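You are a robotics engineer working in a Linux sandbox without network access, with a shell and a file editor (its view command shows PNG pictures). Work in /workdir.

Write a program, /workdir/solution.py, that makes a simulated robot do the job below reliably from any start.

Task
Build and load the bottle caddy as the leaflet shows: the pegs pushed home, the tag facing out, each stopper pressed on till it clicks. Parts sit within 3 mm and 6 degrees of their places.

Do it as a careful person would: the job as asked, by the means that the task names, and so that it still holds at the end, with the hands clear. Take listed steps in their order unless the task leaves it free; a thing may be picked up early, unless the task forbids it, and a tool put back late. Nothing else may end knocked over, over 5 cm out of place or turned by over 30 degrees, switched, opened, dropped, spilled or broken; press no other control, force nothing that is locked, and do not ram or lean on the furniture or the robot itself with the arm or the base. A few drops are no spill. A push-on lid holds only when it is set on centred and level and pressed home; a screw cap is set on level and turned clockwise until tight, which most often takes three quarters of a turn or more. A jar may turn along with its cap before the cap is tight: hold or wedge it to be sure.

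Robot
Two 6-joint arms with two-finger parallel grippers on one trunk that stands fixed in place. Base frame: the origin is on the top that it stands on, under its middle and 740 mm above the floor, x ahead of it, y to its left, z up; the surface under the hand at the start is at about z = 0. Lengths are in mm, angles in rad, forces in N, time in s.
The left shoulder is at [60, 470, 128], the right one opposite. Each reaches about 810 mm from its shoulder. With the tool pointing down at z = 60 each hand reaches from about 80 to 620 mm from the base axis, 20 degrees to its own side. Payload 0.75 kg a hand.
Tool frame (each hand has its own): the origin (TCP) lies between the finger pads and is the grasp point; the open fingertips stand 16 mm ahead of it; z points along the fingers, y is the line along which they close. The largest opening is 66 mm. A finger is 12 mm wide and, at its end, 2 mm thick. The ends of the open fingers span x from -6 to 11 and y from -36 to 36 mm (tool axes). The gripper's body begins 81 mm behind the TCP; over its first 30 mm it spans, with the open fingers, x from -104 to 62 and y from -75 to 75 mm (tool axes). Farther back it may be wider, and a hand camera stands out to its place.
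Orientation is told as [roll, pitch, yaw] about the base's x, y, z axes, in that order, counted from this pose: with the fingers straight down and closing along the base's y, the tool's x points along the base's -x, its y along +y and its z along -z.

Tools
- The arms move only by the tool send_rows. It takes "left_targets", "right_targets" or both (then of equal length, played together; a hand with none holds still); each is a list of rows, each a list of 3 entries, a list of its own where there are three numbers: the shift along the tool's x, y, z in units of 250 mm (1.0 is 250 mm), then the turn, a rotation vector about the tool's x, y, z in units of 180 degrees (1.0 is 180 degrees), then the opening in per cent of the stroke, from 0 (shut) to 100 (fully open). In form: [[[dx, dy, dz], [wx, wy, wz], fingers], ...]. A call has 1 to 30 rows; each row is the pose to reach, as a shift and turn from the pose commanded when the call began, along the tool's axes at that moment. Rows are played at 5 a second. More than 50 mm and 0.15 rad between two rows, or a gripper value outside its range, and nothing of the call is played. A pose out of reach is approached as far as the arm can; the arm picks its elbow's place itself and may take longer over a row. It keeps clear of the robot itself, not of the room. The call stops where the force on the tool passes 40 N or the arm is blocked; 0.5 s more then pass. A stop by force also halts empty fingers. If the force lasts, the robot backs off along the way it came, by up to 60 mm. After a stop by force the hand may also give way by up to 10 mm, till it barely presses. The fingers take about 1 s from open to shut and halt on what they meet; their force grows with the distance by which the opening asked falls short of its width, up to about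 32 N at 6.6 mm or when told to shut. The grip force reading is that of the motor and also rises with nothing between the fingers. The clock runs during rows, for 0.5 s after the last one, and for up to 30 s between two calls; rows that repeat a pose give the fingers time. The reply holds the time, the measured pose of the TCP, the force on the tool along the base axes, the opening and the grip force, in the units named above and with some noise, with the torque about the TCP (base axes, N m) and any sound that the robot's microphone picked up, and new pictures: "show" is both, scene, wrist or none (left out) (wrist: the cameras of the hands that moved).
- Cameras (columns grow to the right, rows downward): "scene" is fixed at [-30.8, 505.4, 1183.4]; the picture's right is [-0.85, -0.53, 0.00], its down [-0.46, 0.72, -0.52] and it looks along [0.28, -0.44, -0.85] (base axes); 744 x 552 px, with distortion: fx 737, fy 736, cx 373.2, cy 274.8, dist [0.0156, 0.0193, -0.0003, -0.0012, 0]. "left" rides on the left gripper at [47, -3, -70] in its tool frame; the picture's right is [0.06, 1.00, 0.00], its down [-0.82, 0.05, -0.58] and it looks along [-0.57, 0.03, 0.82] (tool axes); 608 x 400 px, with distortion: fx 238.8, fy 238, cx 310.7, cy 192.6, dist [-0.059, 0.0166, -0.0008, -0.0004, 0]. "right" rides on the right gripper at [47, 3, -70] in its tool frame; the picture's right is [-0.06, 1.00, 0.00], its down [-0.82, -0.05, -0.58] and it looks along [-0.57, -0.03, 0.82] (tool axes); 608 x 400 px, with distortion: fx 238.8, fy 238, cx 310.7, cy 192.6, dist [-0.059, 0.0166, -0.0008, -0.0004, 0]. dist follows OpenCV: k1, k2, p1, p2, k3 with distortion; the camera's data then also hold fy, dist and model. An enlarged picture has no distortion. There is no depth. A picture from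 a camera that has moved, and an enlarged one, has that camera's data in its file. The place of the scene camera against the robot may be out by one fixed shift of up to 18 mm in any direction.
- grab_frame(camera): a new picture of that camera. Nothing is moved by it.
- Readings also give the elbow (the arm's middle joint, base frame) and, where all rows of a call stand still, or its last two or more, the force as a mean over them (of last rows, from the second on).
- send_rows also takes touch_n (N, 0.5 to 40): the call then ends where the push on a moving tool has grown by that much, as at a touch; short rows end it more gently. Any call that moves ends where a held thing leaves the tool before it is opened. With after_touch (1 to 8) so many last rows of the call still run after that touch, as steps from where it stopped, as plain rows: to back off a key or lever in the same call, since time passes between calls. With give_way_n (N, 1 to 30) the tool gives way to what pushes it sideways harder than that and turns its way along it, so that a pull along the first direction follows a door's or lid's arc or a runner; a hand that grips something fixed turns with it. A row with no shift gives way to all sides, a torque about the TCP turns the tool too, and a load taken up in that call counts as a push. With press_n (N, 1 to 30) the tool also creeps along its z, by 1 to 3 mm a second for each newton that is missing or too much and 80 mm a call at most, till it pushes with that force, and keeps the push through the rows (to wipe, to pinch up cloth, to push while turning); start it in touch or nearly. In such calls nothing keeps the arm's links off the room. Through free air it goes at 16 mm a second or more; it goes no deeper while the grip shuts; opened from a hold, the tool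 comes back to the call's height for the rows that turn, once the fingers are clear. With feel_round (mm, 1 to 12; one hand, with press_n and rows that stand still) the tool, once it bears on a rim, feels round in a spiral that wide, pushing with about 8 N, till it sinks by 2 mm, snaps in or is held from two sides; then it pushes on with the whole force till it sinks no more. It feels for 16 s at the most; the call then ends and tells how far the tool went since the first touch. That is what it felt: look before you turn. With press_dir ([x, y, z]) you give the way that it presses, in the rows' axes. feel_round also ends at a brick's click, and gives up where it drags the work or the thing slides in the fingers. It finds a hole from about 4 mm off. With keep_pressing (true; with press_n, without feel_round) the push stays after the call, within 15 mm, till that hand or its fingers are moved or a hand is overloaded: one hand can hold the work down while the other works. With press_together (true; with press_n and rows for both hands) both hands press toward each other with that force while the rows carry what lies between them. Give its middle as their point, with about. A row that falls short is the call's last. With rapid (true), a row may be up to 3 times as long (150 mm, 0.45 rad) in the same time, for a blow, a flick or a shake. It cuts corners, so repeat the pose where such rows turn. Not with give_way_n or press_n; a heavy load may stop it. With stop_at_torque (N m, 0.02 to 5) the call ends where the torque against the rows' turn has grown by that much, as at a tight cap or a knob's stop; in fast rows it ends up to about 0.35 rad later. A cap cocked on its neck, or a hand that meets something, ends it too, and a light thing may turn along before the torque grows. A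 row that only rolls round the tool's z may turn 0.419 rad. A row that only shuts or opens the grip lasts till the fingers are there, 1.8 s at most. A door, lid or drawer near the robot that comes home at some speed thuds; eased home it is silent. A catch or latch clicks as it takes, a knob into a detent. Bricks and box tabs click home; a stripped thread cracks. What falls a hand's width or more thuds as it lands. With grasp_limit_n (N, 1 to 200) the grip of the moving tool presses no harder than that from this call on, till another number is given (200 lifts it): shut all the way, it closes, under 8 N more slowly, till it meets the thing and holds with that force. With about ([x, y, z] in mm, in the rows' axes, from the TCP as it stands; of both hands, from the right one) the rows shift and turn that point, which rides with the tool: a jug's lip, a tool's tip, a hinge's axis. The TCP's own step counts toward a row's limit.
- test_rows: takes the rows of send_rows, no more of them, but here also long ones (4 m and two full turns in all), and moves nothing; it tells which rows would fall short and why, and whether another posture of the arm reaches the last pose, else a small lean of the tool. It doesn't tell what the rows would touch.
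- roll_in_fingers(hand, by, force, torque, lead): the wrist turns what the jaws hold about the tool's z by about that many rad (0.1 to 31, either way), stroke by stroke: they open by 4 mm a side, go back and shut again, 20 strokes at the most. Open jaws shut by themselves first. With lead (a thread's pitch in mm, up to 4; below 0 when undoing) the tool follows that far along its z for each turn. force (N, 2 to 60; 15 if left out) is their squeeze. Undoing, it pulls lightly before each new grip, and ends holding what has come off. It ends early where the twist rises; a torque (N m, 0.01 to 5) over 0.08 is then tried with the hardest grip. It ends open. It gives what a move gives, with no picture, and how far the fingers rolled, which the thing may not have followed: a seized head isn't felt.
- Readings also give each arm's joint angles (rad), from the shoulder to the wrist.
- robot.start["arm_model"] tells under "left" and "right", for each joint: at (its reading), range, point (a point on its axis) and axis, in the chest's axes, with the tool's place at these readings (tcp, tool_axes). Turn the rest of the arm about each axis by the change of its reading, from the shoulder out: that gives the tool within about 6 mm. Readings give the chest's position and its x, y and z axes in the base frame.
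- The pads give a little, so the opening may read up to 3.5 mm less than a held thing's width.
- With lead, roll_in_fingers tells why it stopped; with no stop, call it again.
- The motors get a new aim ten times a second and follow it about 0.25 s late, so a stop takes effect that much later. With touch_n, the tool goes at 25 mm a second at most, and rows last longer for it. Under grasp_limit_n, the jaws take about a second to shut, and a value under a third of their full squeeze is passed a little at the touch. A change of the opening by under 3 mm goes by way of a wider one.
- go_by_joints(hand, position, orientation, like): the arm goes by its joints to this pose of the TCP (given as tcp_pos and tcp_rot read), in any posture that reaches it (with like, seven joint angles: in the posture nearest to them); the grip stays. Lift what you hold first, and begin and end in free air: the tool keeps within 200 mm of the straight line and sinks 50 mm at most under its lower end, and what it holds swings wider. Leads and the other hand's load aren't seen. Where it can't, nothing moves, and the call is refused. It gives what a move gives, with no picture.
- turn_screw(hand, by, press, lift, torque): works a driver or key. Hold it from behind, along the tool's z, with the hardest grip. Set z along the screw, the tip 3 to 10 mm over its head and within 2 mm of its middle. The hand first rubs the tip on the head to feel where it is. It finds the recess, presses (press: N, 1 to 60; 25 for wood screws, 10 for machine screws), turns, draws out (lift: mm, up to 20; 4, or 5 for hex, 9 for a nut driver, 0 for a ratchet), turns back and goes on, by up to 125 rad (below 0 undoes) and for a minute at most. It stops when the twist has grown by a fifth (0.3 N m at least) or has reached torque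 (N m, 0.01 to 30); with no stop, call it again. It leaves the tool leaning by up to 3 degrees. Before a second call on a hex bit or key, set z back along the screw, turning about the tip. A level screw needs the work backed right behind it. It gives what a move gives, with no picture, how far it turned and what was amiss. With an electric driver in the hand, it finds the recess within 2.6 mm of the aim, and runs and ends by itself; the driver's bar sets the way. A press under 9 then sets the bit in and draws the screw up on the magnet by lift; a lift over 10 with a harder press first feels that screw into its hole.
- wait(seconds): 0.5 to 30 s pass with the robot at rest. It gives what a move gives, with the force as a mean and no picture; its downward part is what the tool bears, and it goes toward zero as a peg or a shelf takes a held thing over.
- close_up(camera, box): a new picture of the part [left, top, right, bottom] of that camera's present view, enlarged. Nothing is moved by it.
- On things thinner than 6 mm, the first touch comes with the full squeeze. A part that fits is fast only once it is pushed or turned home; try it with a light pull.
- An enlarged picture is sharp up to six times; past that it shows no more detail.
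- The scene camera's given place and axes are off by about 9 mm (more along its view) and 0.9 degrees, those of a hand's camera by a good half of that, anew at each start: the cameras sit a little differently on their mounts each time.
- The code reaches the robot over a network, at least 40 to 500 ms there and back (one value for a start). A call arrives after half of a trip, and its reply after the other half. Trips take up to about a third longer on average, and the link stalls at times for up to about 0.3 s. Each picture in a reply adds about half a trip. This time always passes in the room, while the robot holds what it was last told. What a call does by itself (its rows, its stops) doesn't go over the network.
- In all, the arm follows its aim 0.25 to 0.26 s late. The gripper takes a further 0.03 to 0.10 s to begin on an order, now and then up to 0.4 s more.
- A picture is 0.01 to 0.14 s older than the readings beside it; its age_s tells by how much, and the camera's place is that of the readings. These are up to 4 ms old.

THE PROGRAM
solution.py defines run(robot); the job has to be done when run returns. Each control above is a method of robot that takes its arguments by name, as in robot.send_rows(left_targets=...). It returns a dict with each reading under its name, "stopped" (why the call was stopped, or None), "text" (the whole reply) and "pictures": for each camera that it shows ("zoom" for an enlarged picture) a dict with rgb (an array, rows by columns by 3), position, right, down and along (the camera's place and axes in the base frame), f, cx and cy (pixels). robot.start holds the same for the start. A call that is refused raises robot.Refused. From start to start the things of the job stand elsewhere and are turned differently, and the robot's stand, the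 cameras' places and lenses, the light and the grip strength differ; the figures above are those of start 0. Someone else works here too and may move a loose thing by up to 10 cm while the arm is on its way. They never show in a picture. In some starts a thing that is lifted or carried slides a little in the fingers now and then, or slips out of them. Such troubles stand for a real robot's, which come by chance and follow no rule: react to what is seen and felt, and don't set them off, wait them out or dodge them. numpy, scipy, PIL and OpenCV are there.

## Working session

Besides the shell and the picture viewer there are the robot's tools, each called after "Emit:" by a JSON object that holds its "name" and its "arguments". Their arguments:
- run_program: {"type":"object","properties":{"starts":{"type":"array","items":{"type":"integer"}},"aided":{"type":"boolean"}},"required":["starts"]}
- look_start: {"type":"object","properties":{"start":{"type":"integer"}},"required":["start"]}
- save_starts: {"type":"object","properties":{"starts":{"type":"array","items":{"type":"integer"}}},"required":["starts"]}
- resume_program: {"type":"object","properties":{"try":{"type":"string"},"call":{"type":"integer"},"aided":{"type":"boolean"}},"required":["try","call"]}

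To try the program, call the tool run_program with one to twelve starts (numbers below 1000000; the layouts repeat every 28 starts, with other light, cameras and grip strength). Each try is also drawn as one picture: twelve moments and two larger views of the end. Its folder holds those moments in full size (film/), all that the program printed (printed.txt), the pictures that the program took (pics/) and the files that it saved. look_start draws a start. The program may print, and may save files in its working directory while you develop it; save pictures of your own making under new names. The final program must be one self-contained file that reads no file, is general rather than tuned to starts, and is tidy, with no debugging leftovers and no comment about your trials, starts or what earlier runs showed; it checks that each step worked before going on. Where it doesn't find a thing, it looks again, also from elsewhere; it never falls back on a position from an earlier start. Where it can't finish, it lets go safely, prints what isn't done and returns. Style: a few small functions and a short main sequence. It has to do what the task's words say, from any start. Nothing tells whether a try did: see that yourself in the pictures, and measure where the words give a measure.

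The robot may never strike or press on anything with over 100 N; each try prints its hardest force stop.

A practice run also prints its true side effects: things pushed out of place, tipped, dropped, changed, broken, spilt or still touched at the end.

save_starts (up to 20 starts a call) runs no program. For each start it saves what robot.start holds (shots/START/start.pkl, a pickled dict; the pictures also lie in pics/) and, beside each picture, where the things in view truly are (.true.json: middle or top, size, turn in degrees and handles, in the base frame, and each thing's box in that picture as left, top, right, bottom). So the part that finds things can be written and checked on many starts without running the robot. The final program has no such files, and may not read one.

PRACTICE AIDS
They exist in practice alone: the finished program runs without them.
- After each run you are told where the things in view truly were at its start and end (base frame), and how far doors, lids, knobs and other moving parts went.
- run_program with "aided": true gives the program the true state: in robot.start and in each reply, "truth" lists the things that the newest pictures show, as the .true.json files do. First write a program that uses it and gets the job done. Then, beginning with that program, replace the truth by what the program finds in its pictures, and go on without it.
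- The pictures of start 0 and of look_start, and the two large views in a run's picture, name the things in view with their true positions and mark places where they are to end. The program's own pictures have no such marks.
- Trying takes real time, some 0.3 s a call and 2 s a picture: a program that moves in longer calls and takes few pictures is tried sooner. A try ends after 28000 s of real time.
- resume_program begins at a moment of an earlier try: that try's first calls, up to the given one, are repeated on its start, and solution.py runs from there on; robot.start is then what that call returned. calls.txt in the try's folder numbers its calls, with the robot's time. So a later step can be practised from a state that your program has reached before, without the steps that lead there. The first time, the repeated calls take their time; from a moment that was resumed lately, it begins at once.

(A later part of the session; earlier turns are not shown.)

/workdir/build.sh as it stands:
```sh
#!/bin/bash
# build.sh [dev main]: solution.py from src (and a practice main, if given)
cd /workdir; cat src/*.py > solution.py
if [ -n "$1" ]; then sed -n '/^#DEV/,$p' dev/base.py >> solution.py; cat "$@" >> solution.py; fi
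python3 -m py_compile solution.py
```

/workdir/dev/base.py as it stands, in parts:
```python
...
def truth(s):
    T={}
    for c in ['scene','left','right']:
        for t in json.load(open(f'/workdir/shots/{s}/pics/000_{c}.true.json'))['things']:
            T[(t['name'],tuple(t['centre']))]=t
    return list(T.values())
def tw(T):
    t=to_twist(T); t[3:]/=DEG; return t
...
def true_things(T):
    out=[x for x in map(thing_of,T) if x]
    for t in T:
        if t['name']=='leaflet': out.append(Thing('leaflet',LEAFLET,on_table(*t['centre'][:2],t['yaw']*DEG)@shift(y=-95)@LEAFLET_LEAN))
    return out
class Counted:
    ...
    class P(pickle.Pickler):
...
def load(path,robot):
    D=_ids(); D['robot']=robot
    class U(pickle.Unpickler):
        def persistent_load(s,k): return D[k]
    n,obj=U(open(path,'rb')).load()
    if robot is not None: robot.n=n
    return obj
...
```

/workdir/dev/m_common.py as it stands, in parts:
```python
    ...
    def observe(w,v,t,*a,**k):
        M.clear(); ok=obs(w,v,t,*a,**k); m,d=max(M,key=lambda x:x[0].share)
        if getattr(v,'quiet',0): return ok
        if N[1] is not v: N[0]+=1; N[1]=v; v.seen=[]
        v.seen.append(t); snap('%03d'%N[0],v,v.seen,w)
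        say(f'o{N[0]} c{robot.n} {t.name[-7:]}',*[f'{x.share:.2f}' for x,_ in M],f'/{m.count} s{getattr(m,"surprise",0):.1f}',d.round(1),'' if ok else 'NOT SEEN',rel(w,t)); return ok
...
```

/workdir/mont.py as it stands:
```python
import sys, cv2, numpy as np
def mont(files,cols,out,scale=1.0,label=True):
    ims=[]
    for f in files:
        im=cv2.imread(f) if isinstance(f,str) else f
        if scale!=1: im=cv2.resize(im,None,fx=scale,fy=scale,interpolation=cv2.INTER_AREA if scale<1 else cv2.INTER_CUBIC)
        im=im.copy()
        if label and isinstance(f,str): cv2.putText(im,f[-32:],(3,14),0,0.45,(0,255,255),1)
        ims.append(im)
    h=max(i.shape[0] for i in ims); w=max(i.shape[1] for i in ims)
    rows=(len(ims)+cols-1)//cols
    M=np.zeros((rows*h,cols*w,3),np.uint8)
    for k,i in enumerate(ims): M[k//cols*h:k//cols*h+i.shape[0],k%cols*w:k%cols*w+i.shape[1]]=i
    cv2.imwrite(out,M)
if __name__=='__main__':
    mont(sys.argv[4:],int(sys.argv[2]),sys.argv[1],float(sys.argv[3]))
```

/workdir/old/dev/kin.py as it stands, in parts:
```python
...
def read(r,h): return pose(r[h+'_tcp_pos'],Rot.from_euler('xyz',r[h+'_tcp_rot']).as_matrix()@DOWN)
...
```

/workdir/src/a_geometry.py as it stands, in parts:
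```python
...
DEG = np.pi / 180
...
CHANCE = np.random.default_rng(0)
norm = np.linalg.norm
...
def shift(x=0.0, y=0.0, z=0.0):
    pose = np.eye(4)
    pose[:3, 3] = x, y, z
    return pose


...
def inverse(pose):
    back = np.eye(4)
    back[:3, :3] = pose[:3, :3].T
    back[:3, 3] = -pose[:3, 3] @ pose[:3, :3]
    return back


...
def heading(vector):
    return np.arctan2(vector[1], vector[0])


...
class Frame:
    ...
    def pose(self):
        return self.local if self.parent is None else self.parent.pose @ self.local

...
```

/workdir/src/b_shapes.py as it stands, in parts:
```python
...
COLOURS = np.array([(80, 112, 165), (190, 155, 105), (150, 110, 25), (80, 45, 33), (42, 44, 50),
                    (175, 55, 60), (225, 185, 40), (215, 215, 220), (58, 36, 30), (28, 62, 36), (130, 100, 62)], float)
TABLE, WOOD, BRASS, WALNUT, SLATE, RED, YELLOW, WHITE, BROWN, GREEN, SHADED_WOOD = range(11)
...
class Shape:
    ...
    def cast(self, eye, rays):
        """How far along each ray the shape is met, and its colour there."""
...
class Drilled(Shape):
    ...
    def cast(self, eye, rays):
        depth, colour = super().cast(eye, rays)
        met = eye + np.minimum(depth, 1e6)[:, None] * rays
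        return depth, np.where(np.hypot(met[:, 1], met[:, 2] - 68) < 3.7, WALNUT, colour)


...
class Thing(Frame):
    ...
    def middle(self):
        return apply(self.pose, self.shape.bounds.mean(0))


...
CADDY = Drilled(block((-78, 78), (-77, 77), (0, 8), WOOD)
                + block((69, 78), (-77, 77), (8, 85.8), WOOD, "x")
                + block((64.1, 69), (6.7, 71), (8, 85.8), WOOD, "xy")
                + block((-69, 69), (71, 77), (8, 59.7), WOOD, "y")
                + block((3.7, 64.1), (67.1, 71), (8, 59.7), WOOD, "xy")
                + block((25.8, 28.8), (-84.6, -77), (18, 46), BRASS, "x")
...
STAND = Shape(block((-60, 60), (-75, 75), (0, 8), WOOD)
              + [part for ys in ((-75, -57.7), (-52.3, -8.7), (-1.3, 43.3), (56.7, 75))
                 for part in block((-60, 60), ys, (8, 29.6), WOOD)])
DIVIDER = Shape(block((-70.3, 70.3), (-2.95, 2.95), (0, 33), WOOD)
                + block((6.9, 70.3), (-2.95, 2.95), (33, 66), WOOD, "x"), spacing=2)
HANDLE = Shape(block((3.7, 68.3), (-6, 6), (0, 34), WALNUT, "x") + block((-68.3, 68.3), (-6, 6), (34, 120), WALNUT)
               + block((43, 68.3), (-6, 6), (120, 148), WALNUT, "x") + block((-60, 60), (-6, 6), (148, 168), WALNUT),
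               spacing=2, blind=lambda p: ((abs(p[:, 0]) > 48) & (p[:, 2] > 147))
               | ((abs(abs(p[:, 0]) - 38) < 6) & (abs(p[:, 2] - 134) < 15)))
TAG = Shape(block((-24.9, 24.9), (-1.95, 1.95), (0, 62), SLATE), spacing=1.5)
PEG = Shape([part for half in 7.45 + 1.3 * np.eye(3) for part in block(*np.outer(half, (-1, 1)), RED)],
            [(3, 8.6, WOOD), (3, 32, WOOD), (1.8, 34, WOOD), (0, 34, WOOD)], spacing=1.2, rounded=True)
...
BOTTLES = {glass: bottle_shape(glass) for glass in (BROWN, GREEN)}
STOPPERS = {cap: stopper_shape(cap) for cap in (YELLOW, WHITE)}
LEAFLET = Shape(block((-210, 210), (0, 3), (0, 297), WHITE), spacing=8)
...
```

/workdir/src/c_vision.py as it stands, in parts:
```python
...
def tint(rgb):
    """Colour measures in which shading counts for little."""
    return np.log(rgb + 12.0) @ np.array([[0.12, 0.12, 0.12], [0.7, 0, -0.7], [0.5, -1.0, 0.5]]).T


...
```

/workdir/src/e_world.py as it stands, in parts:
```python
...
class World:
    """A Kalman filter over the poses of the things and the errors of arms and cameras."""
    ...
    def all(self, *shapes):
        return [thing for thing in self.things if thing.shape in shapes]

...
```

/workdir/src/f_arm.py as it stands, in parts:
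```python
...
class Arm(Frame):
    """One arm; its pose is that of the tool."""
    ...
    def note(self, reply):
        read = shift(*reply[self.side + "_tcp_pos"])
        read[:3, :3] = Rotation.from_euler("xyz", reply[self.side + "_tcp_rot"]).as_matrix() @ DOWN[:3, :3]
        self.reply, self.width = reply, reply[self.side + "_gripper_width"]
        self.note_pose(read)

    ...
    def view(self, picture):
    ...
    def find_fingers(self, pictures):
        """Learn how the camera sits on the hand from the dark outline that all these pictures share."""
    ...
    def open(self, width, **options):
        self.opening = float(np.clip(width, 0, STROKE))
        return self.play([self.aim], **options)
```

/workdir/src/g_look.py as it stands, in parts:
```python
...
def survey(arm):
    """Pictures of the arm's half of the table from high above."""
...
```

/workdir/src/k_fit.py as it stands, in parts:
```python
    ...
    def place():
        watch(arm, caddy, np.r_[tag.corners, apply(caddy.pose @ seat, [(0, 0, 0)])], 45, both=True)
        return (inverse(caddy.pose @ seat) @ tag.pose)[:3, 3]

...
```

```bash
cd /workdir && cat src/l_plan.py src/m_main.py
```

```text
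# ---------------------------------------------------------------- the leaflet's steps, and who does them how

class Kind:
    """How one kind of part is gripped, lifted, fitted and pressed home, and how it may be put down on the way."""

    def __init__(self, width, grips, lift, turns, fit, press_spot, rests=(), release=np.eye(4)):
        self.width, (self.costs, self.grips), self.lift, self.fit = width, grips, lift, fit
        self.turns = np.array([turn(z=2 * np.pi * k / turns) for k in range(turns)])
        self.press_spot, self.rests, self.release = press_spot, rests, release

    def taking(self, arm, thing, pose, costs):
        """Adds for each grip how awkward it is to take the thing at this pose."""
        costs, picks = costs.copy(), pose @ self.grips
        for tools in (picks, picks @ shift(z=-HOVER), shift(z=self.lift) @ picks):
            left = np.isfinite(costs)
            costs[left] += strain(arm, tools[left], self.width + 18, [thing], least=0)
        return costs

    def placing(self, arm, thing, seat, way, costs, grips=None):
        """Adds for each turn and grip how awkward it is to bring the thing to a seat, from so far away."""
        costs = np.tile(costs, (len(self.turns), 1))
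        places = seat @ self.turns[:, None] @ self.release @ (self.grips if grips is None else grips)
        for tools in (shift(*way) @ places, places, places @ shift(z=-40)):
            left = np.isfinite(costs)
            costs[left] += strain(arm, tools[left], self.width + 8, [thing], least=0)
        return costs


KINDS = {
    DIVIDER: Kind(5.9, grips_at([(x, 57) for x in (-58, -50, 50, 58)], (-45, -35, -25, 25, 35, 45)),
                  34, 2, slot_in, (14, 0, 66)),
    HANDLE: Kind(12, grips_at([(0, 156)], range(-45, 46, 15)), 34, 2, slot_in, (0, 0, 168)),
    PEG: Kind(17.3, grips_at([(-1.5, 1)], (30, 15, 0, -15, -30, -38, -46), frame=inverse(LYING)),
              30, 1, insert_peg, (0, 0, -9), [shift(z=9) @ LYING]),
    TAG: Kind(3.9, grips_at([(0, 57)], range(-60, 61, 15)), 34, 1, slide_tag, (0, 0, 62),
              release=shift(z=3) @ turn(x=2 * DEG)),
    **dict.fromkeys(BOTTLES.values(), Kind(28, grips_at([(0, 161)], (0, 15, 30, 45), ROUND),
                                           25, 12, lower_bottle, (0, 0, 178), [np.eye(4)])),
    **dict.fromkeys(STOPPERS.values(), Kind(27, grips_at([(0, 19)], (0, 15, 30, 45, 135), ROUND),
                                            25, 12, press_stopper, (0, 0, 28), [np.eye(4), shift(z=14) @ LYING]))}


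class Step:
    """One part's seat in the caddy, where it starts from on its way in, and from which sides it is best seen."""

    def __init__(self, shape, seat, way, sides):
        self.shape, self.kind, self.seat, self.way = shape, KINDS[shape], seat, np.array(way, float)
        self.sides, self.part = sides, None

    def placing(self, arm, thing, caddy, costs, grips=None):
        return self.kind.placing(arm, thing, caddy.pose @ self.seat, caddy.pose[:3, :3] @ self.way, costs, grips)


COMPARTMENTS = [(-35, 35, GREEN, WHITE), (35, 35, BROWN, YELLOW), (-35, -35, BROWN, YELLOW), (35, -35, GREEN, WHITE)]
BOTH_SIDES = [(0, 1, 0.8), (0, -1, 0.8)]
BUILDING = [Step(DIVIDER, on_table(0, 0, np.pi / 2, 8), (0, 0, 85), [(1, 1, 1.5), (-1, 1, 1.5), (1, -1, 1.5), (-1, -1, 1.5)]),
            Step(HANDLE, shift(z=8), (0, 0, 108), BOTH_SIDES),
            Step(PEG, shift(-87, 0, 68) @ LYING, (-58, 0, 0), [(-0.2, 1, 1), (-0.2, -1, 1), (-0.2, 0, 1)]),
            Step(PEG, turn(z=np.pi) @ shift(-87, 0, 68) @ LYING, (58, 0, 0), [(0.2, 1, 1), (0.2, -1, 1), (0.2, 0, 1)]),
            Step(TAG, shift(0, -79.6, 22), (0, -15, 61), [(0.6, -1, 0.8), (-0.6, -1, 0.8)])]
PEGS = BUILDING[2:4]
LOADING = [Step(BOTTLES[glass], shift(x, y, 8), (0, 0.8 * y, 108), [(0, y, 30), (x, y, 40)])
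           for x, y, glass, _ in COMPARTMENTS]
CLOSING = [Step(STOPPERS[cap], shift(x, y, 176.5), (0, 0, 60), [(0, y, 20), (x, y, 28), (x, 0, 20)])
           for x, y, _, cap in COMPARTMENTS]
AWKWARD = 4.5


def loose(world, *shapes):
    return [thing for thing in world.all(*shapes) if thing.parent is None]


def best_take(arms, step, caddy):
    """The cost, arm, part and grip that do the step best in one go."""
    options = []
    for arm, thing in itertools.product(arms, loose(arms[0].world, step.shape)):
        costs = step.placing(arm, thing, caddy, step.kind.taking(arm, thing, thing.pose, step.kind.costs)).min(0)
        options.append((costs.min(), arm, thing, step.kind.grips[costs.argmin()]))
    return cheapest(options)


def effort(arms, step, caddy):
    """About how awkward the step is as things stand, if its part may be put down on the way."""
    kind = step.kind
    if not kind.rests:
        return best_take(arms, step, caddy)[0]
    placing = min(step.placing(arm, None, caddy, kind.costs).min() for arm in arms)
    return 1 + placing + min(kind.taking(arm, thing, thing.pose, kind.costs).min() if np.isfinite(placing) else 0
                             for arm in arms for thing in loose(arm.world, step.shape)) / 3


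def free_spots(world, thing, count):
    """Places on the table with room around them."""
    spots = np.c_[CHANCE.uniform((60, -420), (520, 420), (1500, 2)), np.full(1500, 10)]
    room = np.min([gaps(other, spots) for other in world.things if other not in (TOP, thing)], axis=0)
    spots = spots[room > 38 + thing.shape.bounds[1, 0]]
    return spots[np.argsort(norm(spots - thing.middle, axis=1) * CHANCE.uniform(size=len(spots)))[:count]]


def best_move(arms, thing, rating):
    """The cost, arm, thing, grip and resting pose that move a thing to where it is rated best."""
    kind, options = KINDS[thing.shape], []
    takes = {arm: kind.taking(arm, thing, thing.pose, kind.costs / 2) for arm in arms}
    spots = free_spots(arms[0].world, thing, 150 if len(kind.turns) == 1 else 40)
    for spot, rest in itertools.product(spots, kind.rests) if np.isfinite(list(takes.values())).any() else ():
        pose = on_table(*spot[:2], CHANCE.uniform(-np.pi, np.pi)) @ rest
        then = rating(pose)
        for arm in arms:
            if then + takes[arm].min() / 3 < cheapest(options)[0]:
                costs = kind.placing(arm, thing, pose, 35 * UP, takes[arm])
                spin, grip = np.unravel_index(costs.argmin(), costs.shape)
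                options.append((then + costs.min() / 3, arm, thing, kind.grips[grip], pose @ kind.turns[spin]))
    return cheapest(options)


def best_relay(arms, step, caddy):
    """The move that best makes a part ready for the step."""
    onward = {arm: step.placing(arm, None, caddy, step.kind.costs).min(0) for arm in arms}

    def rating(thing, pose):
        return min(step.kind.taking(arm, thing, pose, onward[arm]).min() for arm in arms)

    return cheapest(best_move(arms, thing, partial(rating, thing)) for thing in loose(arms[0].world, step.shape))


def best_clearing(arms, step, caddy):
    """The move that best takes a bottle out of the step's way."""
    def rating(bottle, pose):
        home, bottle.local = bottle.local, pose
        kind = KINDS[bottle.shape]
        cost = effort(arms, step, caddy) + min(kind.taking(arm, bottle, pose, kind.costs).min() for arm in arms)
        bottle.local = home
        return cost + np.exp(1 - gaps(caddy, pose[None, :3, 3])[0] / 80)

    return cheapest(best_move(arms, bottle, partial(rating, bottle))
                    for bottle in loose(arms[0].world, *BOTTLES.values())
                    if rating(bottle, on_table(350, -700)) < AWKWARD)


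def put_down(arm, pose):
    """Set the held thing on the table."""
    thing = arm.load
    arm.travel(shift(z=35) @ pose @ inverse(thing.local), 0.6)
    view_from_aside(arm.partner, thing.corners)
    check_load(arm, arm.partner.zoom(thing.corners, 25))
    arm.glide(shift(z=8) @ pose @ inverse(thing.local), 35)
    with arm.in_touch():
        arm.glide(shift(z=-1) @ pose @ inverse(thing.local), 12)
    let_go(arm, back=HOVER)
    arm.world.place(thing, pose, (3, 3, 0.3, 0.3, 0.3, 4))


WALL_GRIPS = [(width, grips_at([(x, top - 12) for x in spots], range(-45, 46, 15), frame=turn(z=yaw) @ shift(y=out)))
              for width, top, out, spots, yaws in ((13.9, 86, 71, (-62, -45, -22, 22, 45, 62), (-np.pi / 2, np.pi / 2)),
                                                   (9.9, 60, 72, (-40, -18, 18, 40), (0, np.pi))) for yaw in yaws]


def caddy_path(start, move):
    return np.array([shift(*move[:2] * share) @ start @ turn(z=move[2] * share) for share in np.linspace(0, 1, 9)])


def best_drag(arms, caddy, path):
    """The cost, arm, grip and wall thickness with which the caddy is best drawn along a path."""
    options = []
    for arm, (width, (costs, grips)) in itertools.product(arms, WALL_GRIPS):
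        costs = costs.copy()
        for caddy.local, back in ((path[-1], 0), (path[-1], HOVER), (path[4], 0), (path[0], HOVER), (path[0], 0)):
            left = np.isfinite(costs)
            costs[left] += strain(arm, caddy.pose @ grips[left] @ shift(z=-back), width + 18, least=0)
        rolls = arm.postures(path[:, None] @ grips)[..., 5]
        costs[abs(np.diff(rolls, axis=0)).max(0) > 1] = np.inf
        options.append((costs.min(), arm, grips[costs.argmin()], width))
    return cheapest(options)


def best_shift(arms, step, caddy):
    """The cost, arm, grip, wall thickness and move that bring the step's seat within easy reach."""
    world, start, options = arms[0].world, caddy.local, []
    outline = np.concatenate([apply(inverse(start) @ thing.pose, thing.shape.points[::3])
                              for thing in world.things if caddy in (thing, thing.parent)])
    others = [thing for thing in world.things if thing is not TOP and caddy not in (thing, thing.parent)]
    for size in np.linspace(0.6, 3, 160):
        move = size * unit(CHANCE.normal(size=3)) * (40, 40, 26 * DEG)
        path = caddy_path(start, move)
        room = np.min([gaps(thing, np.array([apply(pose, outline) for pose in path])).min(1) for thing in others], 0)
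        if size > cheapest(options)[0] - 2.5:
            break
        if room.min() > min(12, room[0] - 1):
            caddy.local = path[-1]
            cost = size + effort(arms, step, caddy)
            if cost < cheapest(options)[0]:
                toil, *how = best_drag(arms, caddy, path)
                options.append((cost + toil / 4, *how, move))
    caddy.local = start
    return cheapest(options)


def shift_caddy(caddy, arm, grip, width, move):
    """Draw the caddy over the table by one of its walls."""
    take(arm, caddy, grip, width, 0)
    path, held = caddy_path(levelled(caddy.pose), move), caddy.local
    arm.world.place(caddy, path[0], ADRIFT)
    with arm.in_touch():
        arm.follow(list(path[1:] @ inverse(held)), pace=0.2)
        arm.world.place(caddy, levelled(arm.pose @ held), (10, 10, 0.2, 0.1, 0.1, 7))
        arm.open(width + 18)
    arm.glide(arm.pose @ shift(z=-HOVER), 50)
    look_at(arm, caddy)


# ---------------------------------------------------------------- doing and checking the steps

SEATED = (0.5, 0.5, 0.2, 0.4, 0.4, 0.3)


def fetch(arms, step, caddy):
    """Take a part for the step; where no hand could bring it in, first move the part, a bottle or the caddy."""
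    for _ in range(5):
        direct = best_take(arms, step, caddy)
        move = best_relay(arms, step, caddy) if direct[0] > AWKWARD - 1 else (np.inf,)
        shove = np.inf,
        if min(direct[0], move[0]) > AWKWARD:
            move = cheapest([move, best_clearing(arms, step, caddy)])
        if min(direct[0], move[0]) > AWKWARD:
            shove = best_shift(arms, step, caddy)
        if shove[0] - 1 < min(direct[0], move[0]):
            shift_caddy(caddy, *shove[1:])
        elif move[0] < direct[0]:
            _, arm, thing, grip, pose = move
            take(arm, thing, grip, KINDS[thing.shape].width, KINDS[thing.shape].lift)
            put_down(arm, pose)
        elif np.isfinite(direct[0]):
            take(*direct[1:], step.kind.width, step.kind.lift)
            return direct[1]
    raise Trouble("no hand can bring the part to its place")


def bring_in(arm, step, caddy):
    """Carry the held part to the caddy, fit it and let go."""
    thing = step.part = arm.load
    costs = step.placing(arm, thing, caddy, np.zeros(1), inverse(thing.local)[None])[:, 0]
    starts = caddy.pose @ shift(*step.way) @ step.seat @ step.kind.turns @ inverse(thing.local)
    best = np.argmin(np.minimum(costs, 10 - joint_room(arm.postures(starts))))
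    park(arm.partner)
    arm.travel(starts[best], 0.6)
    arm.world.observe(arm.zoom(caddy.corners, 20), caddy, 0, NUDGED)
    arm.heard.clear()
    step.kind.fit(arm, thing, caddy, step.seat @ step.kind.turns[best])
    if arm.load:
        let_go(arm, caddy)


def measure(arms, step, caddy, fresh=False):
    """Look at a part that was let go of; its pose as seen from its seat."""
    thing, world = step.part, arms[0].world
    seat = inverse(caddy.pose) @ stopper_seat(world, caddy.pose @ step.seat) if step in CLOSING else step.seat
    seat = max(seat @ step.kind.turns, key=lambda pose: np.trace(pose[:3, :3].T @ thing.local[:3, :3]))
    start = thing.local if step in LOADING else seat @ shift(z=(inverse(seat) @ thing.local)[2, 3])
    world.place(thing, start, SEATED, caddy)
    spot = apply(thing.pose, [step.kind.press_spot])
    for arm, move in itertools.product(arms, (True,) if fresh else (False, True)):
        if move:
            park(arm.partner)
            view_from_aside(arm, spot, sides_of(caddy, step.sides))
        view = arm.zoom(thing.corners, 45)
        if ((move or gaps(thing, view.pose[None, :3, 3])[0] > 170 and view.shows(view.project(spot)).all())
                and world.observe(view, caddy, 0, NUDGED, SHOVED)
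                and world.observe(view, thing, (1, 1, 4, 1, 1, 1), (3, 3, 15, 8, 8, 3), axes=thing.pose)):
            return inverse(seat) @ thing.local
    raise Trouble(f"the {thing.name} isn't seen in its place")


def press_down(arms, step, caddy):
    """Press a part home with one hand's fingertips."""
    spot = apply(step.part.pose, step.kind.press_spot)
    cost, arm, tool = cheapest(best_poke(arm, spot, -UP) for arm in arms)
    if cost == np.inf:
        raise Trouble(f"no hand reaches the {step.part.name} to press on it")
    tool = inverse(caddy.pose) @ tool
    park(arm.partner)
    fingertips_to(arm, caddy, tool, -UP)
    arm.heard.clear()
    push([(arm, caddy.pose @ tool, -UP)], 29 if step in CLOSING else 16, (step.part.local - step.seat)[2, 3] + 7,
         partial(clicked, arm))
    arm.glide(shift(z=35) @ arm.pose, 50)
    return arm


def press_pegs(arms, caddy):
    """Push both pegs home at once, one hand against the other."""
    pegs = [peg for peg in arms[0].world.all(PEG) if peg.parent is caddy]
    plans = [[best_poke(arm, apply(peg.pose, (2, 0, -9)), peg.pose[:3, 2]) for arm, peg in zip(order, pegs)]
             for order in (arms, arms[::-1])]
    cost, plan = cheapest((plan[0][0] + plan[1][0], plan) for plan in plans)
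    if cost == np.inf:
        raise Trouble("the hands don't reach both pegs")
    pushes = [(arm, inverse(caddy.pose) @ tool, peg.local[:3, 2]) for (_, arm, tool), peg in zip(plan, pegs)]
    park(pushes[1][0])
    for arm, tool, way in pushes:
        fingertips_to(arm, caddy, tool, way)
    push([(arm, caddy.pose @ tool, caddy.pose[:3, :3] @ way) for arm, tool, way in pushes], most=16, beyond=22)
    for arm, tool, way in pushes:
        arm.glide(caddy.pose @ shift(*-35 * way) @ tool, 40)
    for step in PEGS:
        step.part.local = step.seat
    arms[0].world.loosen(caddy, NUDGED)


def push_pegs_home(arms, caddy):
    for _ in range(3):
        press_pegs(arms, caddy)
        if all(measure(arms, step, caddy)[2, 3] > -1.5 for step in PEGS):
            return
    raise Trouble("the pegs don't go home")


def see_seated(arms, step, caddy):
    """Check that a part sits in its place, and press it home if it stands too high."""
    for _ in range(3):
        high = measure(arms[::-1], step, caddy)[2, 3]
        if clicked(arms[0]) and high < 3 if step in CLOSING else high < 2 or step in PEGS:
            return
        arm = press_down(arms, step, caddy)
        arms = [arm, arm.partner]
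    raise Trouble(f"the {step.part.name} doesn't go home")
```

```bash
cd /workdir && ./build.sh && cat > dev/d0.py <<'E'
exec(open('/workdir/dev/base.py').read())
class Still:
    def __init__(s,start): s.start=start
def open_survey(f):
    start,pl,pr,T=pickle.load(open(f,'rb')); robot=Still(start)
    w=World(); L,R=Arm(robot,'left',w),Arm(robot,'right',w); L.partner,R.partner=R,L
    TT=true_things(T); TT=[t for i,t in enumerate(TT) if all(norm(t.middle-o.middle)>5 or t.shape is not o.shape for o in TT[:i])]
    for a in (L,R):
        r=dict(a.reply); P=a.shoulder@shift(230,0,200); r[a.side+'_tcp_pos']=P[:3,3]; r[a.side+'_tcp_rot']=[0,0,0]; a.note(r)
    return w,L,R,{L:pl,R:pr},TT
FILES=sorted(glob.glob('/workdir/runs/*/survey.pkl'))
E
cat > dev/d1.py <<'E'
exec(open('/workdir/dev/d0.py').read())
out=[]
for f in FILES:
    w,L,R,pics,TT=open_survey(f)
    print(f[14:-11],len(TT),[(t.name[:6],int(t.middle[2])) for t in TT if 'stopper' in t.name])
    for t in TT: w.place(t,t.pose,(1.5,1.5,.2,1,1,1) if t.shape in(DIVIDER,HANDLE,TAG) else (.5,.5,.2,.1,.1,1))
    for a in(L,R):
        a.find_fingers(pics[a])
        for p in pics[a][3:]+pics[a][:3]:
            v=a.view(p); [w.observe(v,t) for S in (CADDY,STAND,*BOTTLES.values(),*STOPPERS.values(),HANDLE,PEG) for t in w.all(S)]
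            px=np.dstack(np.meshgrid(np.arange(608),np.arange(400))).reshape(-1,2)
            d,c=v.cast(px,w.things)
            out.append((f,v.rgb,v.free,c.reshape(400,608).astype(np.uint8),v.pose))
        a.note(a.reply)
pickle.dump(out,open('/workdir/dev/cal.pkl','wb'))
E
time python3 dev/d1.py
```

```text
Still running in the background as job /tmp/bash_jobs.1000/4e4f804f8a48 (pid 4031).
```

```bash
cat /tmp/bash_jobs.1000/4e4f804f8a48/stdout /tmp/bash_jobs.1000/4e4f804f8a48/stderr; top -bn1 | head -12
```

```text
010_start2 17 [('yellow', 14), ('yellow', 13), ('white ', 14), ('white ', 14), ('stoppe', 8)]
010_start7 16 [('yellow', 14), ('yellow', 14), ('white ', 14), ('white ', 14), ('stoppe', 8)]
011_start16 17 [('yellow', 14), ('yellow', 13), ('white ', 14), ('white ', 14), ('stoppe', 8)]
011_start3 16 [('yellow', 14), ('yellow', 14), ('white ', 14), ('white ', 14), ('stoppe', 8)]
011_start7 16 [('yellow', 14), ('yellow', 14), ('white ', 14), ('white ', 14), ('stoppe', 8)]
014_start1 17 [('yellow', 13), ('yellow', 14), ('white ', 14), ('white ', 14), ('stoppe', 8)]
014_start13 17 [('yellow', 14), ('yellow', 14), ('white ', 14), ('white ', 14), ('stoppe', 8)]
014_start14 16 [('yellow', 14), ('yellow', 14), ('white ', 14), ('white ', 13), ('stoppe', 8)]
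014_start22 16 [('yellow', 14), ('yellow', 14), ('white ', 14), ('white ', 14), ('stoppe', 8)]
014_start23 16 [('yellow', 13), ('yellow', 14), ('white ', 13), ('white ', 14), ('stoppe', 8)]
015_start29 17 [('yellow', 13), ('yellow', 14), ('white ', 14), ('stoppe', 8), ('white ', 14)]
015_start41 17 [('yellow', 14), ('yellow', 14), ('white ', 14), ('white ', 14), ('stoppe', 8)]
015_start42 16 [('yellow', 14), ('yellow', 14), ('white ', 14), ('white ', 13), ('stoppe', 8)]
015_start51 16 [('yellow', 13), ('yellow', 14), ('white ', 13), ('white ', 14), ('stoppe', 8)]
017_start30 17 [('yellow', 14), ('yellow', 13), ('white ', 14), ('white ', 14), ('stoppe', 8)]
017_start49 17 [('yellow', 13), ('yellow', 14), ('white ', 13), ('white ', 14), ('stoppe', 7)]
017_start57 17 [('yellow', 13), ('white ', 14), ('white ', 14), ('stoppe', 8), ('yellow', 14)]
017_start69 17 [('yellow', 14), ('yellow', 14), ('white ', 14), ('white ', 14), ('stoppe', 8)]

real	9m50.909s
user	9m46.661s
sys	0m3.645s
top - 00:00:16 up  2:53,  0 users,  load average: 1.10, 0.93, 0.59
Tasks: 73 total, 1 running, 72 sleep, 0 d-sleep, 0 stopped, 0 zombie
%Cpu(s):  2.4 us,  0.0 sy,  0.0 ni, 97.6 id,  0.0 wa,  0.0 hi,  0.0 si,  0.0 st 
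MiB Mem :   3987.2 total,   2915.9 free,    392.1 used,    908.9 buff/cache     
MiB Swap:      0.0 total,      0.0 free,      0.0 used.   3595.1 avail Mem 

  PID USER      PR  NI    VIRT    RES    SHR S  %CPU  %MEM     TIME+ COMMAND
    1 root      10 -10   66096  13752  10056 S   0.0   0.3   0:39.56 process_a+
    2 root      20   0       0      0      0 S   0.0   0.0   0:00.00 kthreadd
    3 root      20   0       0      0      0 S   0.0   0.0   0:00.00 pool_work+
    4 root       0 -20       0      0      0 I   0.0   0.0   0:00.00 kworker/R+
    5 root       0 -20       0      0      0 I   0.0   0.0   0:00.00 kworker/R+
```

```bash
cd /workdir && cat > dev/d2.py <<'E'
exec(open('/workdir/dev/d0.py').read())
out=pickle.load(open('/workdir/dev/cal.pkl','rb'))
names='TABLE WOOD BRASS WALNUT SLATE RED YELLOW WHITE BROWN GREEN SHADED'.split()
S={k:[] for k in range(11)}; G=[]
for f,rgb,free,c,_ in out:
    soft=cv2.GaussianBlur(rgb.astype(np.float32),(0,0),.7)
    blue=soft[(free>0)&(soft[...,2]>1.4*soft[...,0])&(soft[...,2]>60)]
    g=COLOURS[TABLE]/np.median(blue,0); G.append(g)
    for k in S:
        m=cv2.erode(((c==k)&(free>0)).astype(np.uint8),np.ones((3,3)))>0
        if m.sum()>5: S[k].append((soft[m]*g)[CHANCE.integers(m.sum(),size=30)])
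G=np.array(G); print(np.percentile(G,[1,10,50,90,99],axis=0)); print(np.percentile(G/G[:,1:2],[1,10,50,90,99],axis=0))
im=np.full((700,1400,3),128,np.uint8)
for k in S:
    a=np.concatenate(S[k]); t=tint(a); print(names[k],np.median(a,0).round(),np.percentile(t,[10,50,90],axis=0).T.round(2).tolist())
    for p,col in zip(t[::3],a[::3]):
        cc=tuple(int(x) for x in COLOURS[k][::-1])
        cv2.circle(im,(int(300+p[1]*300),int(350-p[2]*400)),1,cc,-1)
        cv2.circle(im,(int(1000+p[1]*300),int(350-(p[0]-1.6)*600)),1,cc,-1)
cv2.imwrite('v/a.png',im)
E
rm -f v/a.png; python3 dev/d2.py
```

```text
[[0.65 0.77 0.85]
 [0.73 0.84 0.94]
 [0.86 0.96 1.08]
 [1.07 1.14 1.27]
 [1.2  1.4  1.57]]
[[0.82 1.   1.  ]
 [0.84 1.   1.06]
 [0.89 1.   1.11]
 [0.94 1.   1.18]
 [1.03 1.   1.19]]
TABLE [ 86. 115. 155.] [[1.62, 1.75, 1.83], [-0.48, -0.43, -0.01], [-0.03, 0.02, 0.04]]
WOOD [167. 158. 129.] [[1.68, 1.83, 1.92], [0.08, 0.17, 0.26], [-0.1, -0.07, -0.04]]
BRASS [71. 60. 30.] [[1.35, 1.49, 1.65], [0.25, 0.48, 0.74], [-0.31, -0.2, -0.1]]
WALNUT [63. 49. 43.] [[1.37, 1.49, 1.76], [-0.01, 0.19, 0.34], [-0.0, 0.05, 0.08]]
SLATE [51. 58. 67.] [[1.4, 1.53, 1.7], [-0.23, -0.16, -0.07], [-0.01, 0.01, 0.03]]
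RED [150.  78.  86.] [[1.47, 1.7, 1.78], [0.2, 0.35, 0.48], [0.27, 0.35, 0.44]]
YELLOW [191. 199. 106.] [[1.67, 1.85, 1.93], [0.09, 0.37, 0.62], [-0.4, -0.27, -0.13]]
WHITE [163. 180. 193.] [[1.76, 1.89, 1.97], [-0.16, -0.12, 0.01], [-0.05, -0.01, 0.0]]
BROWN [49. 41. 40.] [[1.36, 1.44, 1.6], [-0.09, 0.1, 0.23], [0.02, 0.04, 0.07]]
GREEN [37. 56. 45.] [[1.37, 1.46, 1.59], [-0.16, -0.11, -0.07], [-0.34, -0.23, -0.06]]
SHADED [115. 101.  72.] [[1.56, 1.68, 1.78], [0.15, 0.29, 0.42], [-0.12, -0.1, -0.05]]
```

View /workdir/v/a.png

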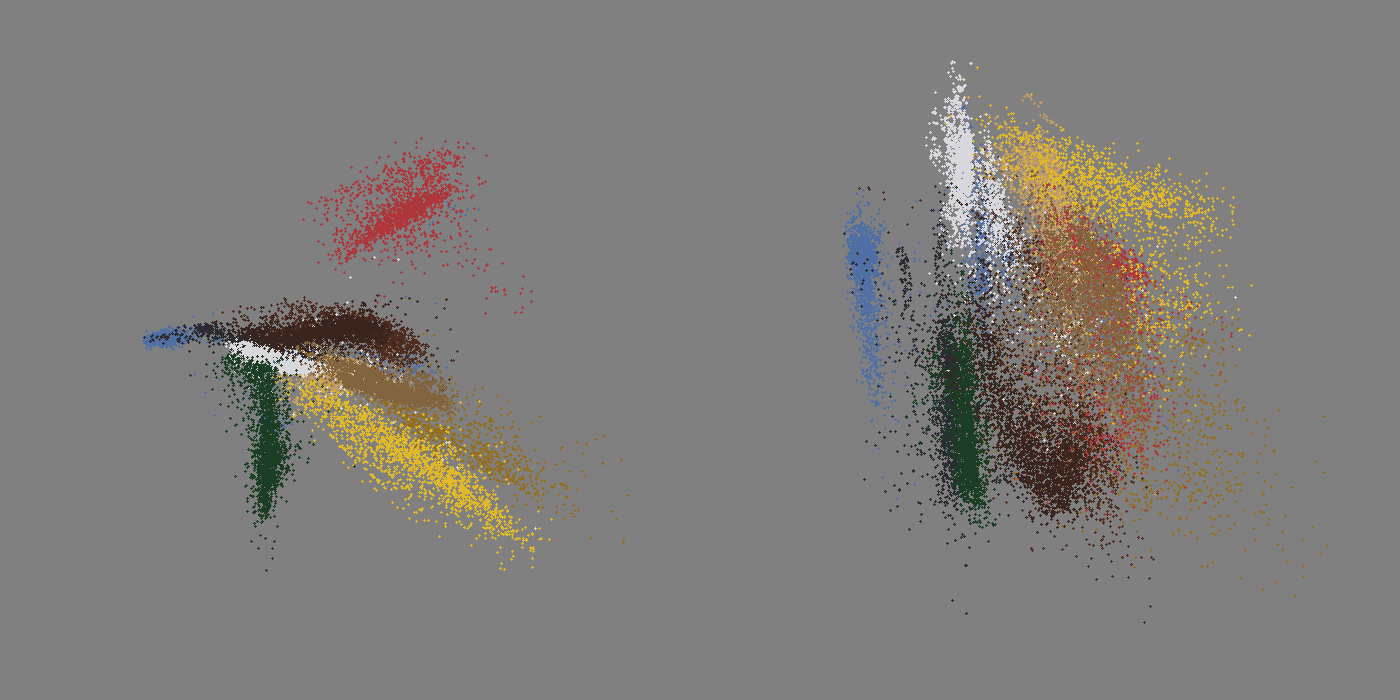

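```bash
cd /workdir && cat > dev/d3.py <<'E'
exec(open('/workdir/dev/d0.py').read())
out=pickle.load(open('/workdir/dev/cal.pkl','rb'))
for i in range(0,len(out),7):
    row=[]
    for k in (TABLE,WHITE,WOOD,YELLOW,BROWN):
        a=np.concatenate([rgb[cv2.erode(((c==k)&(free>0)).astype(np.uint8),np.ones((3,3)))>0] for f,rgb,free,c,_ in out[i:i+7]]).astype(float)
        row.append(tint(np.median(a,0)) if len(a) else np.zeros(3))
    print(out[i][0][18:-11],' | '.join(' '.join('%5.2f'%x for x in r) for r in row))
E
python3 dev/d3.py
```

```text
start2  1.79 -0.16  0.00 |  1.99  0.05 -0.01 |  1.85  0.41 -0.07 |  1.89  0.53 -0.29 |  1.52  0.28  0.05
start2  1.77 -0.13  0.02 |  1.97  0.07  0.00 |  1.87  0.41 -0.07 |  1.82  0.74 -0.31 |  1.56  0.28  0.07
start7  1.79 -0.24  0.03 |  1.89  0.11 -0.03 |  1.84  0.32 -0.04 |  1.89  0.60 -0.33 |  1.40  0.32  0.07
start7  1.72 -0.39 -0.01 |  1.83 -0.11 -0.03 |  1.82  0.18 -0.08 |  1.84  0.42 -0.32 |  1.44  0.06  0.05
start16  1.71 -0.20  0.01 |  1.89  0.06 -0.00 |  1.78  0.37 -0.05 |  1.82  0.64 -0.30 |  1.37  0.30  0.04
start16  1.78 -0.23 -0.01 |  1.96  0.03 -0.01 |  1.90  0.32 -0.07 |  1.90  0.59 -0.36 |  1.50  0.29  0.05
start3  1.79 -0.15 -0.03 |  1.91  0.11 -0.05 |  1.85  0.38 -0.08 |  1.88  0.49 -0.29 |  1.46  0.39  0.04
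start3  1.74 -0.15 -0.01 |  1.86  0.09 -0.03 |  1.85  0.34 -0.09 |  1.88  0.41 -0.28 |  1.46  0.38  0.03
start7  1.79 -0.24  0.03 |  1.89  0.11 -0.03 |  1.84  0.32 -0.04 |  1.89  0.61 -0.33 |  1.40  0.32  0.07
start7  1.72 -0.39 -0.01 |  1.83 -0.11 -0.03 |  1.82  0.19 -0.08 |  1.84  0.43 -0.32 |  1.44  0.06  0.05
start1  1.70 -0.17 -0.03 |  1.87  0.06 -0.00 |  1.81  0.35 -0.06 |  1.80  0.66 -0.31 |  1.40  0.32  0.07
start1  1.74 -0.11 -0.02 |  1.91  0.08  0.02 |  1.89  0.35 -0.04 |  1.88  0.65 -0.33 |  1.47  0.25  0.07
start13  1.73 -0.17 -0.04 |  1.89  0.07 -0.01 |  1.78  0.36 -0.06 |  1.80  0.68 -0.31 |  1.42  0.28  0.05
start13  1.70 -0.17 -0.05 |  1.88  0.04 -0.03 |  1.80  0.37 -0.10 |  1.83  0.72 -0.39 |  1.49  0.24  0.03
start14  1.76 -0.20 -0.02 |  1.86  0.08 -0.03 |  1.77  0.36 -0.07 |  1.83  0.60 -0.33 |  1.41  0.28  0.05
start14  1.81 -0.11  0.00 |  1.93  0.15  0.01 |  1.89  0.45 -0.06 |  1.91  0.53 -0.33 |  1.54  0.35  0.07
start22  1.71 -0.26 -0.01 |  1.86  0.04 -0.03 |  1.77  0.34 -0.08 |  1.81  0.71 -0.37 |  1.41  0.24  0.06
start22  1.75 -0.23  0.01 |  1.87  0.03 -0.02 |  1.83  0.31 -0.06 |  1.86  0.61 -0.30 |  1.49  0.18  0.06
start23  1.78 -0.30 -0.04 |  1.91 -0.04 -0.04 |  1.83  0.27 -0.09 |  1.87  0.56 -0.37 |  1.47  0.15  0.02
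start23  1.76 -0.27 -0.03 |  1.88 -0.04 -0.02 |  1.85  0.27 -0.07 |  1.90  0.52 -0.32 |  1.49  0.15  0.06
start29  1.76 -0.22 -0.01 |  1.92  0.02 -0.01 |  1.87  0.31 -0.06 |  1.88  0.57 -0.29 |  1.44  0.28  0.05
start29  1.73 -0.07 -0.04 |  1.92  0.05  0.01 |  1.90  0.33 -0.06 |  1.90  0.56 -0.29 |  1.47  0.28  0.07
start41  1.76 -0.20 -0.03 |  1.89  0.07 -0.02 |  1.83  0.33 -0.07 |  1.85  0.63 -0.35 |  1.41  0.35  0.05
start41  1.77 -0.16 -0.03 |  1.93  0.06 -0.02 |  1.89  0.33 -0.08 |  1.90  0.52 -0.30 |  1.50  0.29  0.03
start42  1.72 -0.23  0.00 |  1.80  0.09 -0.04 |  1.76  0.35 -0.07 |  1.81  0.64 -0.35 |  1.35  0.27  0.04
start42  1.75 -0.24  0.01 |  1.84  0.04 -0.02 |  1.84  0.38 -0.10 |  1.87  0.71 -0.42 |  1.45  0.26  0.05
start51  1.76 -0.21 -0.01 |  1.84  0.08 -0.02 |  1.83  0.34 -0.04 |  1.84  0.50 -0.25 |  1.41  0.26  0.07
start51  1.82 -0.19 -0.01 |  1.93  0.04  0.00 |  1.92  0.34 -0.06 |  1.95  0.36 -0.25 |  1.53  0.27  0.08
start30  1.74 -0.19 -0.00 |  1.91  0.02 -0.00 |  1.83  0.33 -0.06 |  1.84  0.57 -0.31 |  1.42  0.26  0.06
start30  1.74 -0.12 -0.02 |  1.92  0.04  0.01 |  1.88  0.32 -0.05 |  1.76  0.60 -0.25 |  1.50  0.24  0.09
start49  1.79 -0.29  0.05 |  1.94 -0.03 -0.00 |  1.89  0.27 -0.06 |  1.91  0.46 -0.32 |  1.40  0.24  0.06
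start49  1.78 -0.20  0.06 |  1.92  0.02  0.02 |  1.89  0.32 -0.06 |  1.93  0.36 -0.22 |  1.42  0.28  0.07
start57  1.71 -0.28  0.02 |  1.90 -0.01  0.00 |  1.81  0.29 -0.05 |  1.81  0.64 -0.33 |  1.38  0.30  0.06
start57  1.77 -0.25 -0.00 |  1.96 -0.01  0.00 |  1.91  0.27 -0.06 |  1.90  0.60 -0.36 |  1.47  0.19  0.07
start69  1.77 -0.27  0.01 |  1.95  0.01 -0.00 |  1.85  0.29 -0.06 |  1.86  0.68 -0.38 |  1.42  0.34  0.05
start69  1.74 -0.28 -0.00 |  1.94 -0.00 -0.01 |  1.88  0.27 -0.06 |  1.89  0.59 -0.33 |  1.44  0.21  0.05
```

```bash
cd /workdir && cat > dev/d2.py <<'E'
exec(open('/workdir/dev/d0.py').read())
out=pickle.load(open('/workdir/dev/cal.pkl','rb'))
names='TABLE WOOD BRASS WALNUT SLATE RED YELLOW WHITE BROWN GREEN SHADED'.split()
S={k:[] for k in range(11)}; G=[]
px=np.dstack(np.meshgrid(np.arange(608),np.arange(400)))
for f,rgb,free,c,P in out:
    t=tint(cv2.GaussianBlur(rgb.astype(np.float32),(0,0),.7))
    r=np.dstack([(px-[305,197])/238,np.ones((400,608))])@P[:3,:3].T; X=P[:3,3]-r*P[2,3]/np.minimum(r[...,2:],-1e-6)
    on=(free>0)&(abs(X[...,0]-330)<350)&(abs(X[...,1])<620)
    a=t[on]; g=np.median(a[a[:,1]<np.median(a[:,1])],0); G.append(g)
    for k in S:
        m=cv2.erode(((c==k)&(free>0)&(on|(k>0))).astype(np.uint8),np.ones((3,3)))>0
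        if m.sum()>5: S[k].append((t[m]-g)[CHANCE.integers(m.sum(),size=30)])
G=np.array(G); print(np.percentile(G,[1,10,50,90,99],axis=0))
im=np.full((700,1400,3),128,np.uint8)
for k in S:
    t=np.concatenate(S[k]); print(names[k],np.percentile(t,[5,50,95],axis=0).T.round(2).tolist(),tint(COLOURS[k])-tint(COLOURS[0]))
    for p in t[::3]:
        cc=tuple(int(x) for x in COLOURS[k][::-1])
        cv2.circle(im,(int(100+p[1]*450),int(350-p[2]*500)),1,cc,-1)
        cv2.circle(im,(int(800+p[1]*450),int(300-p[0]*600)),1,cc,-1)
cv2.imwrite('v/a.png',im); pickle.dump(S,open('dev/S.pkl','wb'))
E
rm -f v/a.png; python3 dev/d2.py
```

```text
[[ 1.67 -0.48 -0.  ]
 [ 1.71 -0.39  0.01]
 [ 1.76 -0.31  0.03]
 [ 1.8  -0.25  0.04]
 [ 1.83 -0.2   0.05]]
TABLE [[-0.17, -0.0, 0.08], [-0.03, 0.01, 0.35], [-0.03, -0.0, 0.01]] [0. 0. 0.]
WOOD [[-0.11, 0.09, 0.2], [0.51, 0.63, 0.74], [-0.13, -0.09, -0.05]] [ 0.08  0.84 -0.11]
BRASS [[-0.42, -0.25, -0.06], [0.62, 0.92, 1.24], [-0.35, -0.22, -0.08]] [-0.12  1.49 -0.48]
WALNUT [[-0.4, -0.26, 0.05], [0.4, 0.64, 0.81], [-0.04, 0.02, 0.07]] [-0.26  0.96  0.09]
SLATE [[-0.37, -0.21, 0.01], [0.14, 0.28, 0.44], [-0.04, -0.02, 0.02]] [-0.29  0.36  0.  ]
RED [[-0.31, -0.04, 0.06], [0.62, 0.81, 0.96], [0.22, 0.33, 0.45]] [-0.1   1.13  0.52]
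YELLOW [[-0.11, 0.11, 0.21], [0.49, 0.83, 1.13], [-0.46, -0.29, -0.13]] [ 0.02  1.52 -0.6 ]
WHITE [[-0.05, 0.14, 0.24], [0.29, 0.34, 0.52], [-0.08, -0.04, -0.02]] [ 0.21  0.44 -0.02]
BROWN [[-0.4, -0.3, -0.11], [0.32, 0.54, 0.7], [-0.02, 0.02, 0.05]] [-0.32  0.82  0.09]
GREEN [[-0.39, -0.29, -0.11], [0.25, 0.33, 0.37], [-0.4, -0.26, -0.07]] [-0.32  0.33 -0.55]
SHADED [[-0.22, -0.06, 0.07], [0.57, 0.74, 0.89], [-0.15, -0.12, -0.05]] [-0.06  0.91 -0.12]
```

View /workdir/v/a.png

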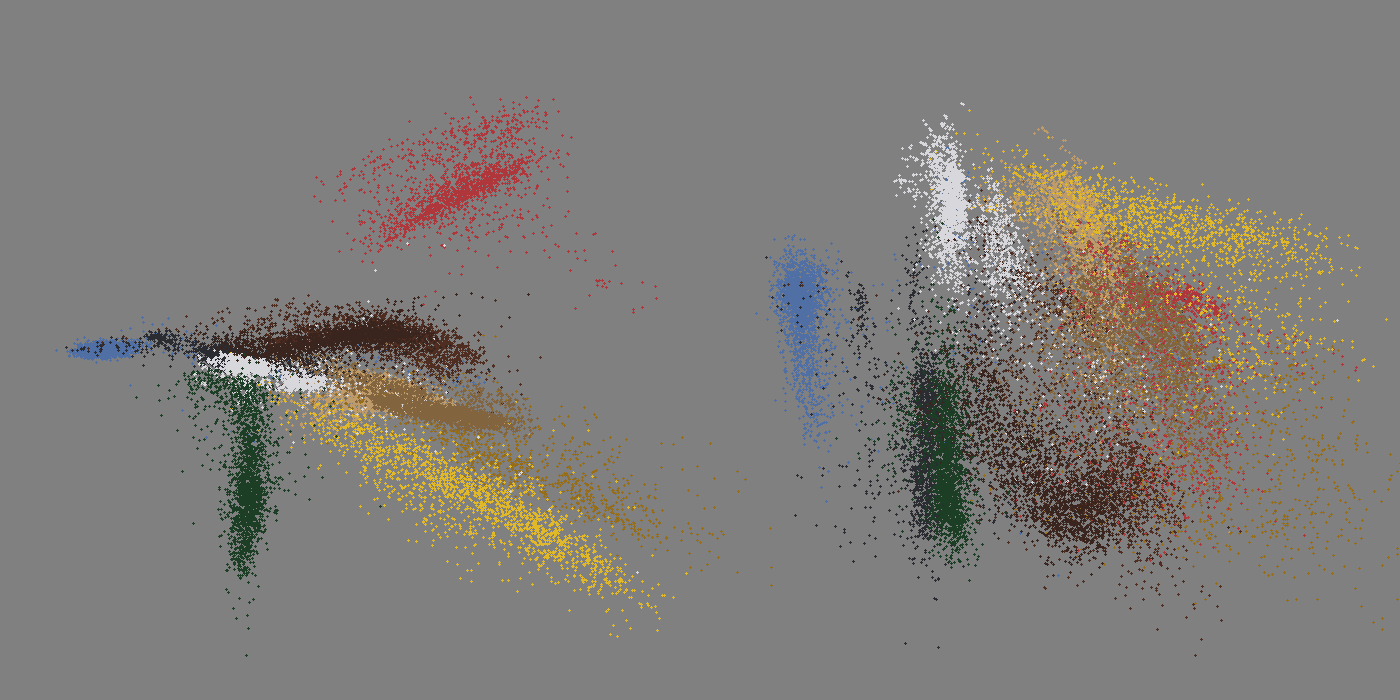

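```bash
cd /workdir && cat > dev/d3.py <<'E'
exec(open('/workdir/dev/d0.py').read())
from collections import Counter
for f in FILES[:4]:
    start,pl,pr,T=pickle.load(open(f,'rb')); print(Counter(t['name'] for t in T))
for s in range(28):
    T=true_things(truth(s)); g=lambda S:[t for t in T if t.shape is S]
    st=g(STAND)[0]; c=g(CADDY)[0]
    print(s,len(T),len(g(PEG)),'caddy %d stand %d'%(heading(c.pose[:3,0])/DEG,heading(st.pose[:3,0])/DEG),[tw(inverse(st.pose)@t.pose)[[0,1,5]].round().tolist() for S in (HANDLE,DIVIDER,TAG) for t in g(S)],[(t.pose[:2,3].round().tolist(),round(heading(t.pose[:3,0])/DEG)) for t in g(LEAFLET)])
E
python3 dev/d3.py
```

```text
Counter({'locking peg': 2, 'small brown bottle': 2, 'small green bottle': 2, 'yellow stopper': 2, 'white stopper': 2, 'bottle caddy': 1, 'cross divider': 1, 'handle board': 1, 'chalk tag': 1, 'leaflet': 1, 'slotted board stand': 1, 'stopper block': 1, 'dial thermometer': 1})
Counter({'locking peg': 2, 'small brown bottle': 2, 'small green bottle': 2, 'yellow stopper': 2, 'white stopper': 2, 'bottle caddy': 1, 'cross divider': 1, 'handle board': 1, 'chalk tag': 1, 'slotted board stand': 1, 'stopper block': 1, 'dial thermometer': 1, 'thermometer block': 1})
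Counter({'locking peg': 2, 'small brown bottle': 2, 'small green bottle': 2, 'yellow stopper': 2, 'white stopper': 2, 'bottle caddy': 1, 'cross divider': 1, 'handle board': 1, 'chalk tag': 1, 'leaflet': 1, 'stopper block': 1, 'slotted board stand': 1, 'dial thermometer': 1})
Counter({'locking peg': 2, 'small brown bottle': 2, 'small green bottle': 2, 'yellow stopper': 2, 'white stopper': 2, 'bottle caddy': 1, 'cross divider': 1, 'handle board': 1, 'chalk tag': 1, 'slotted board stand': 1, 'stopper block': 1, 'dial thermometer': 1})
0 16 2 caddy 67 stand -88 [[-0.0, 50.0, 0.0], [-0.0, -5.0, -0.0], [-1.0, -54.0, 0.0]] [([543.0, 11.0], -91)]Traceback (most recent call last):
  File "/workdir/dev/d3.py", line 7, in <module>
    st=g(STAND)[0]; c=g(CADDY)[0]
       ~~~~~~~~^^^
IndexError: list index out of range
```

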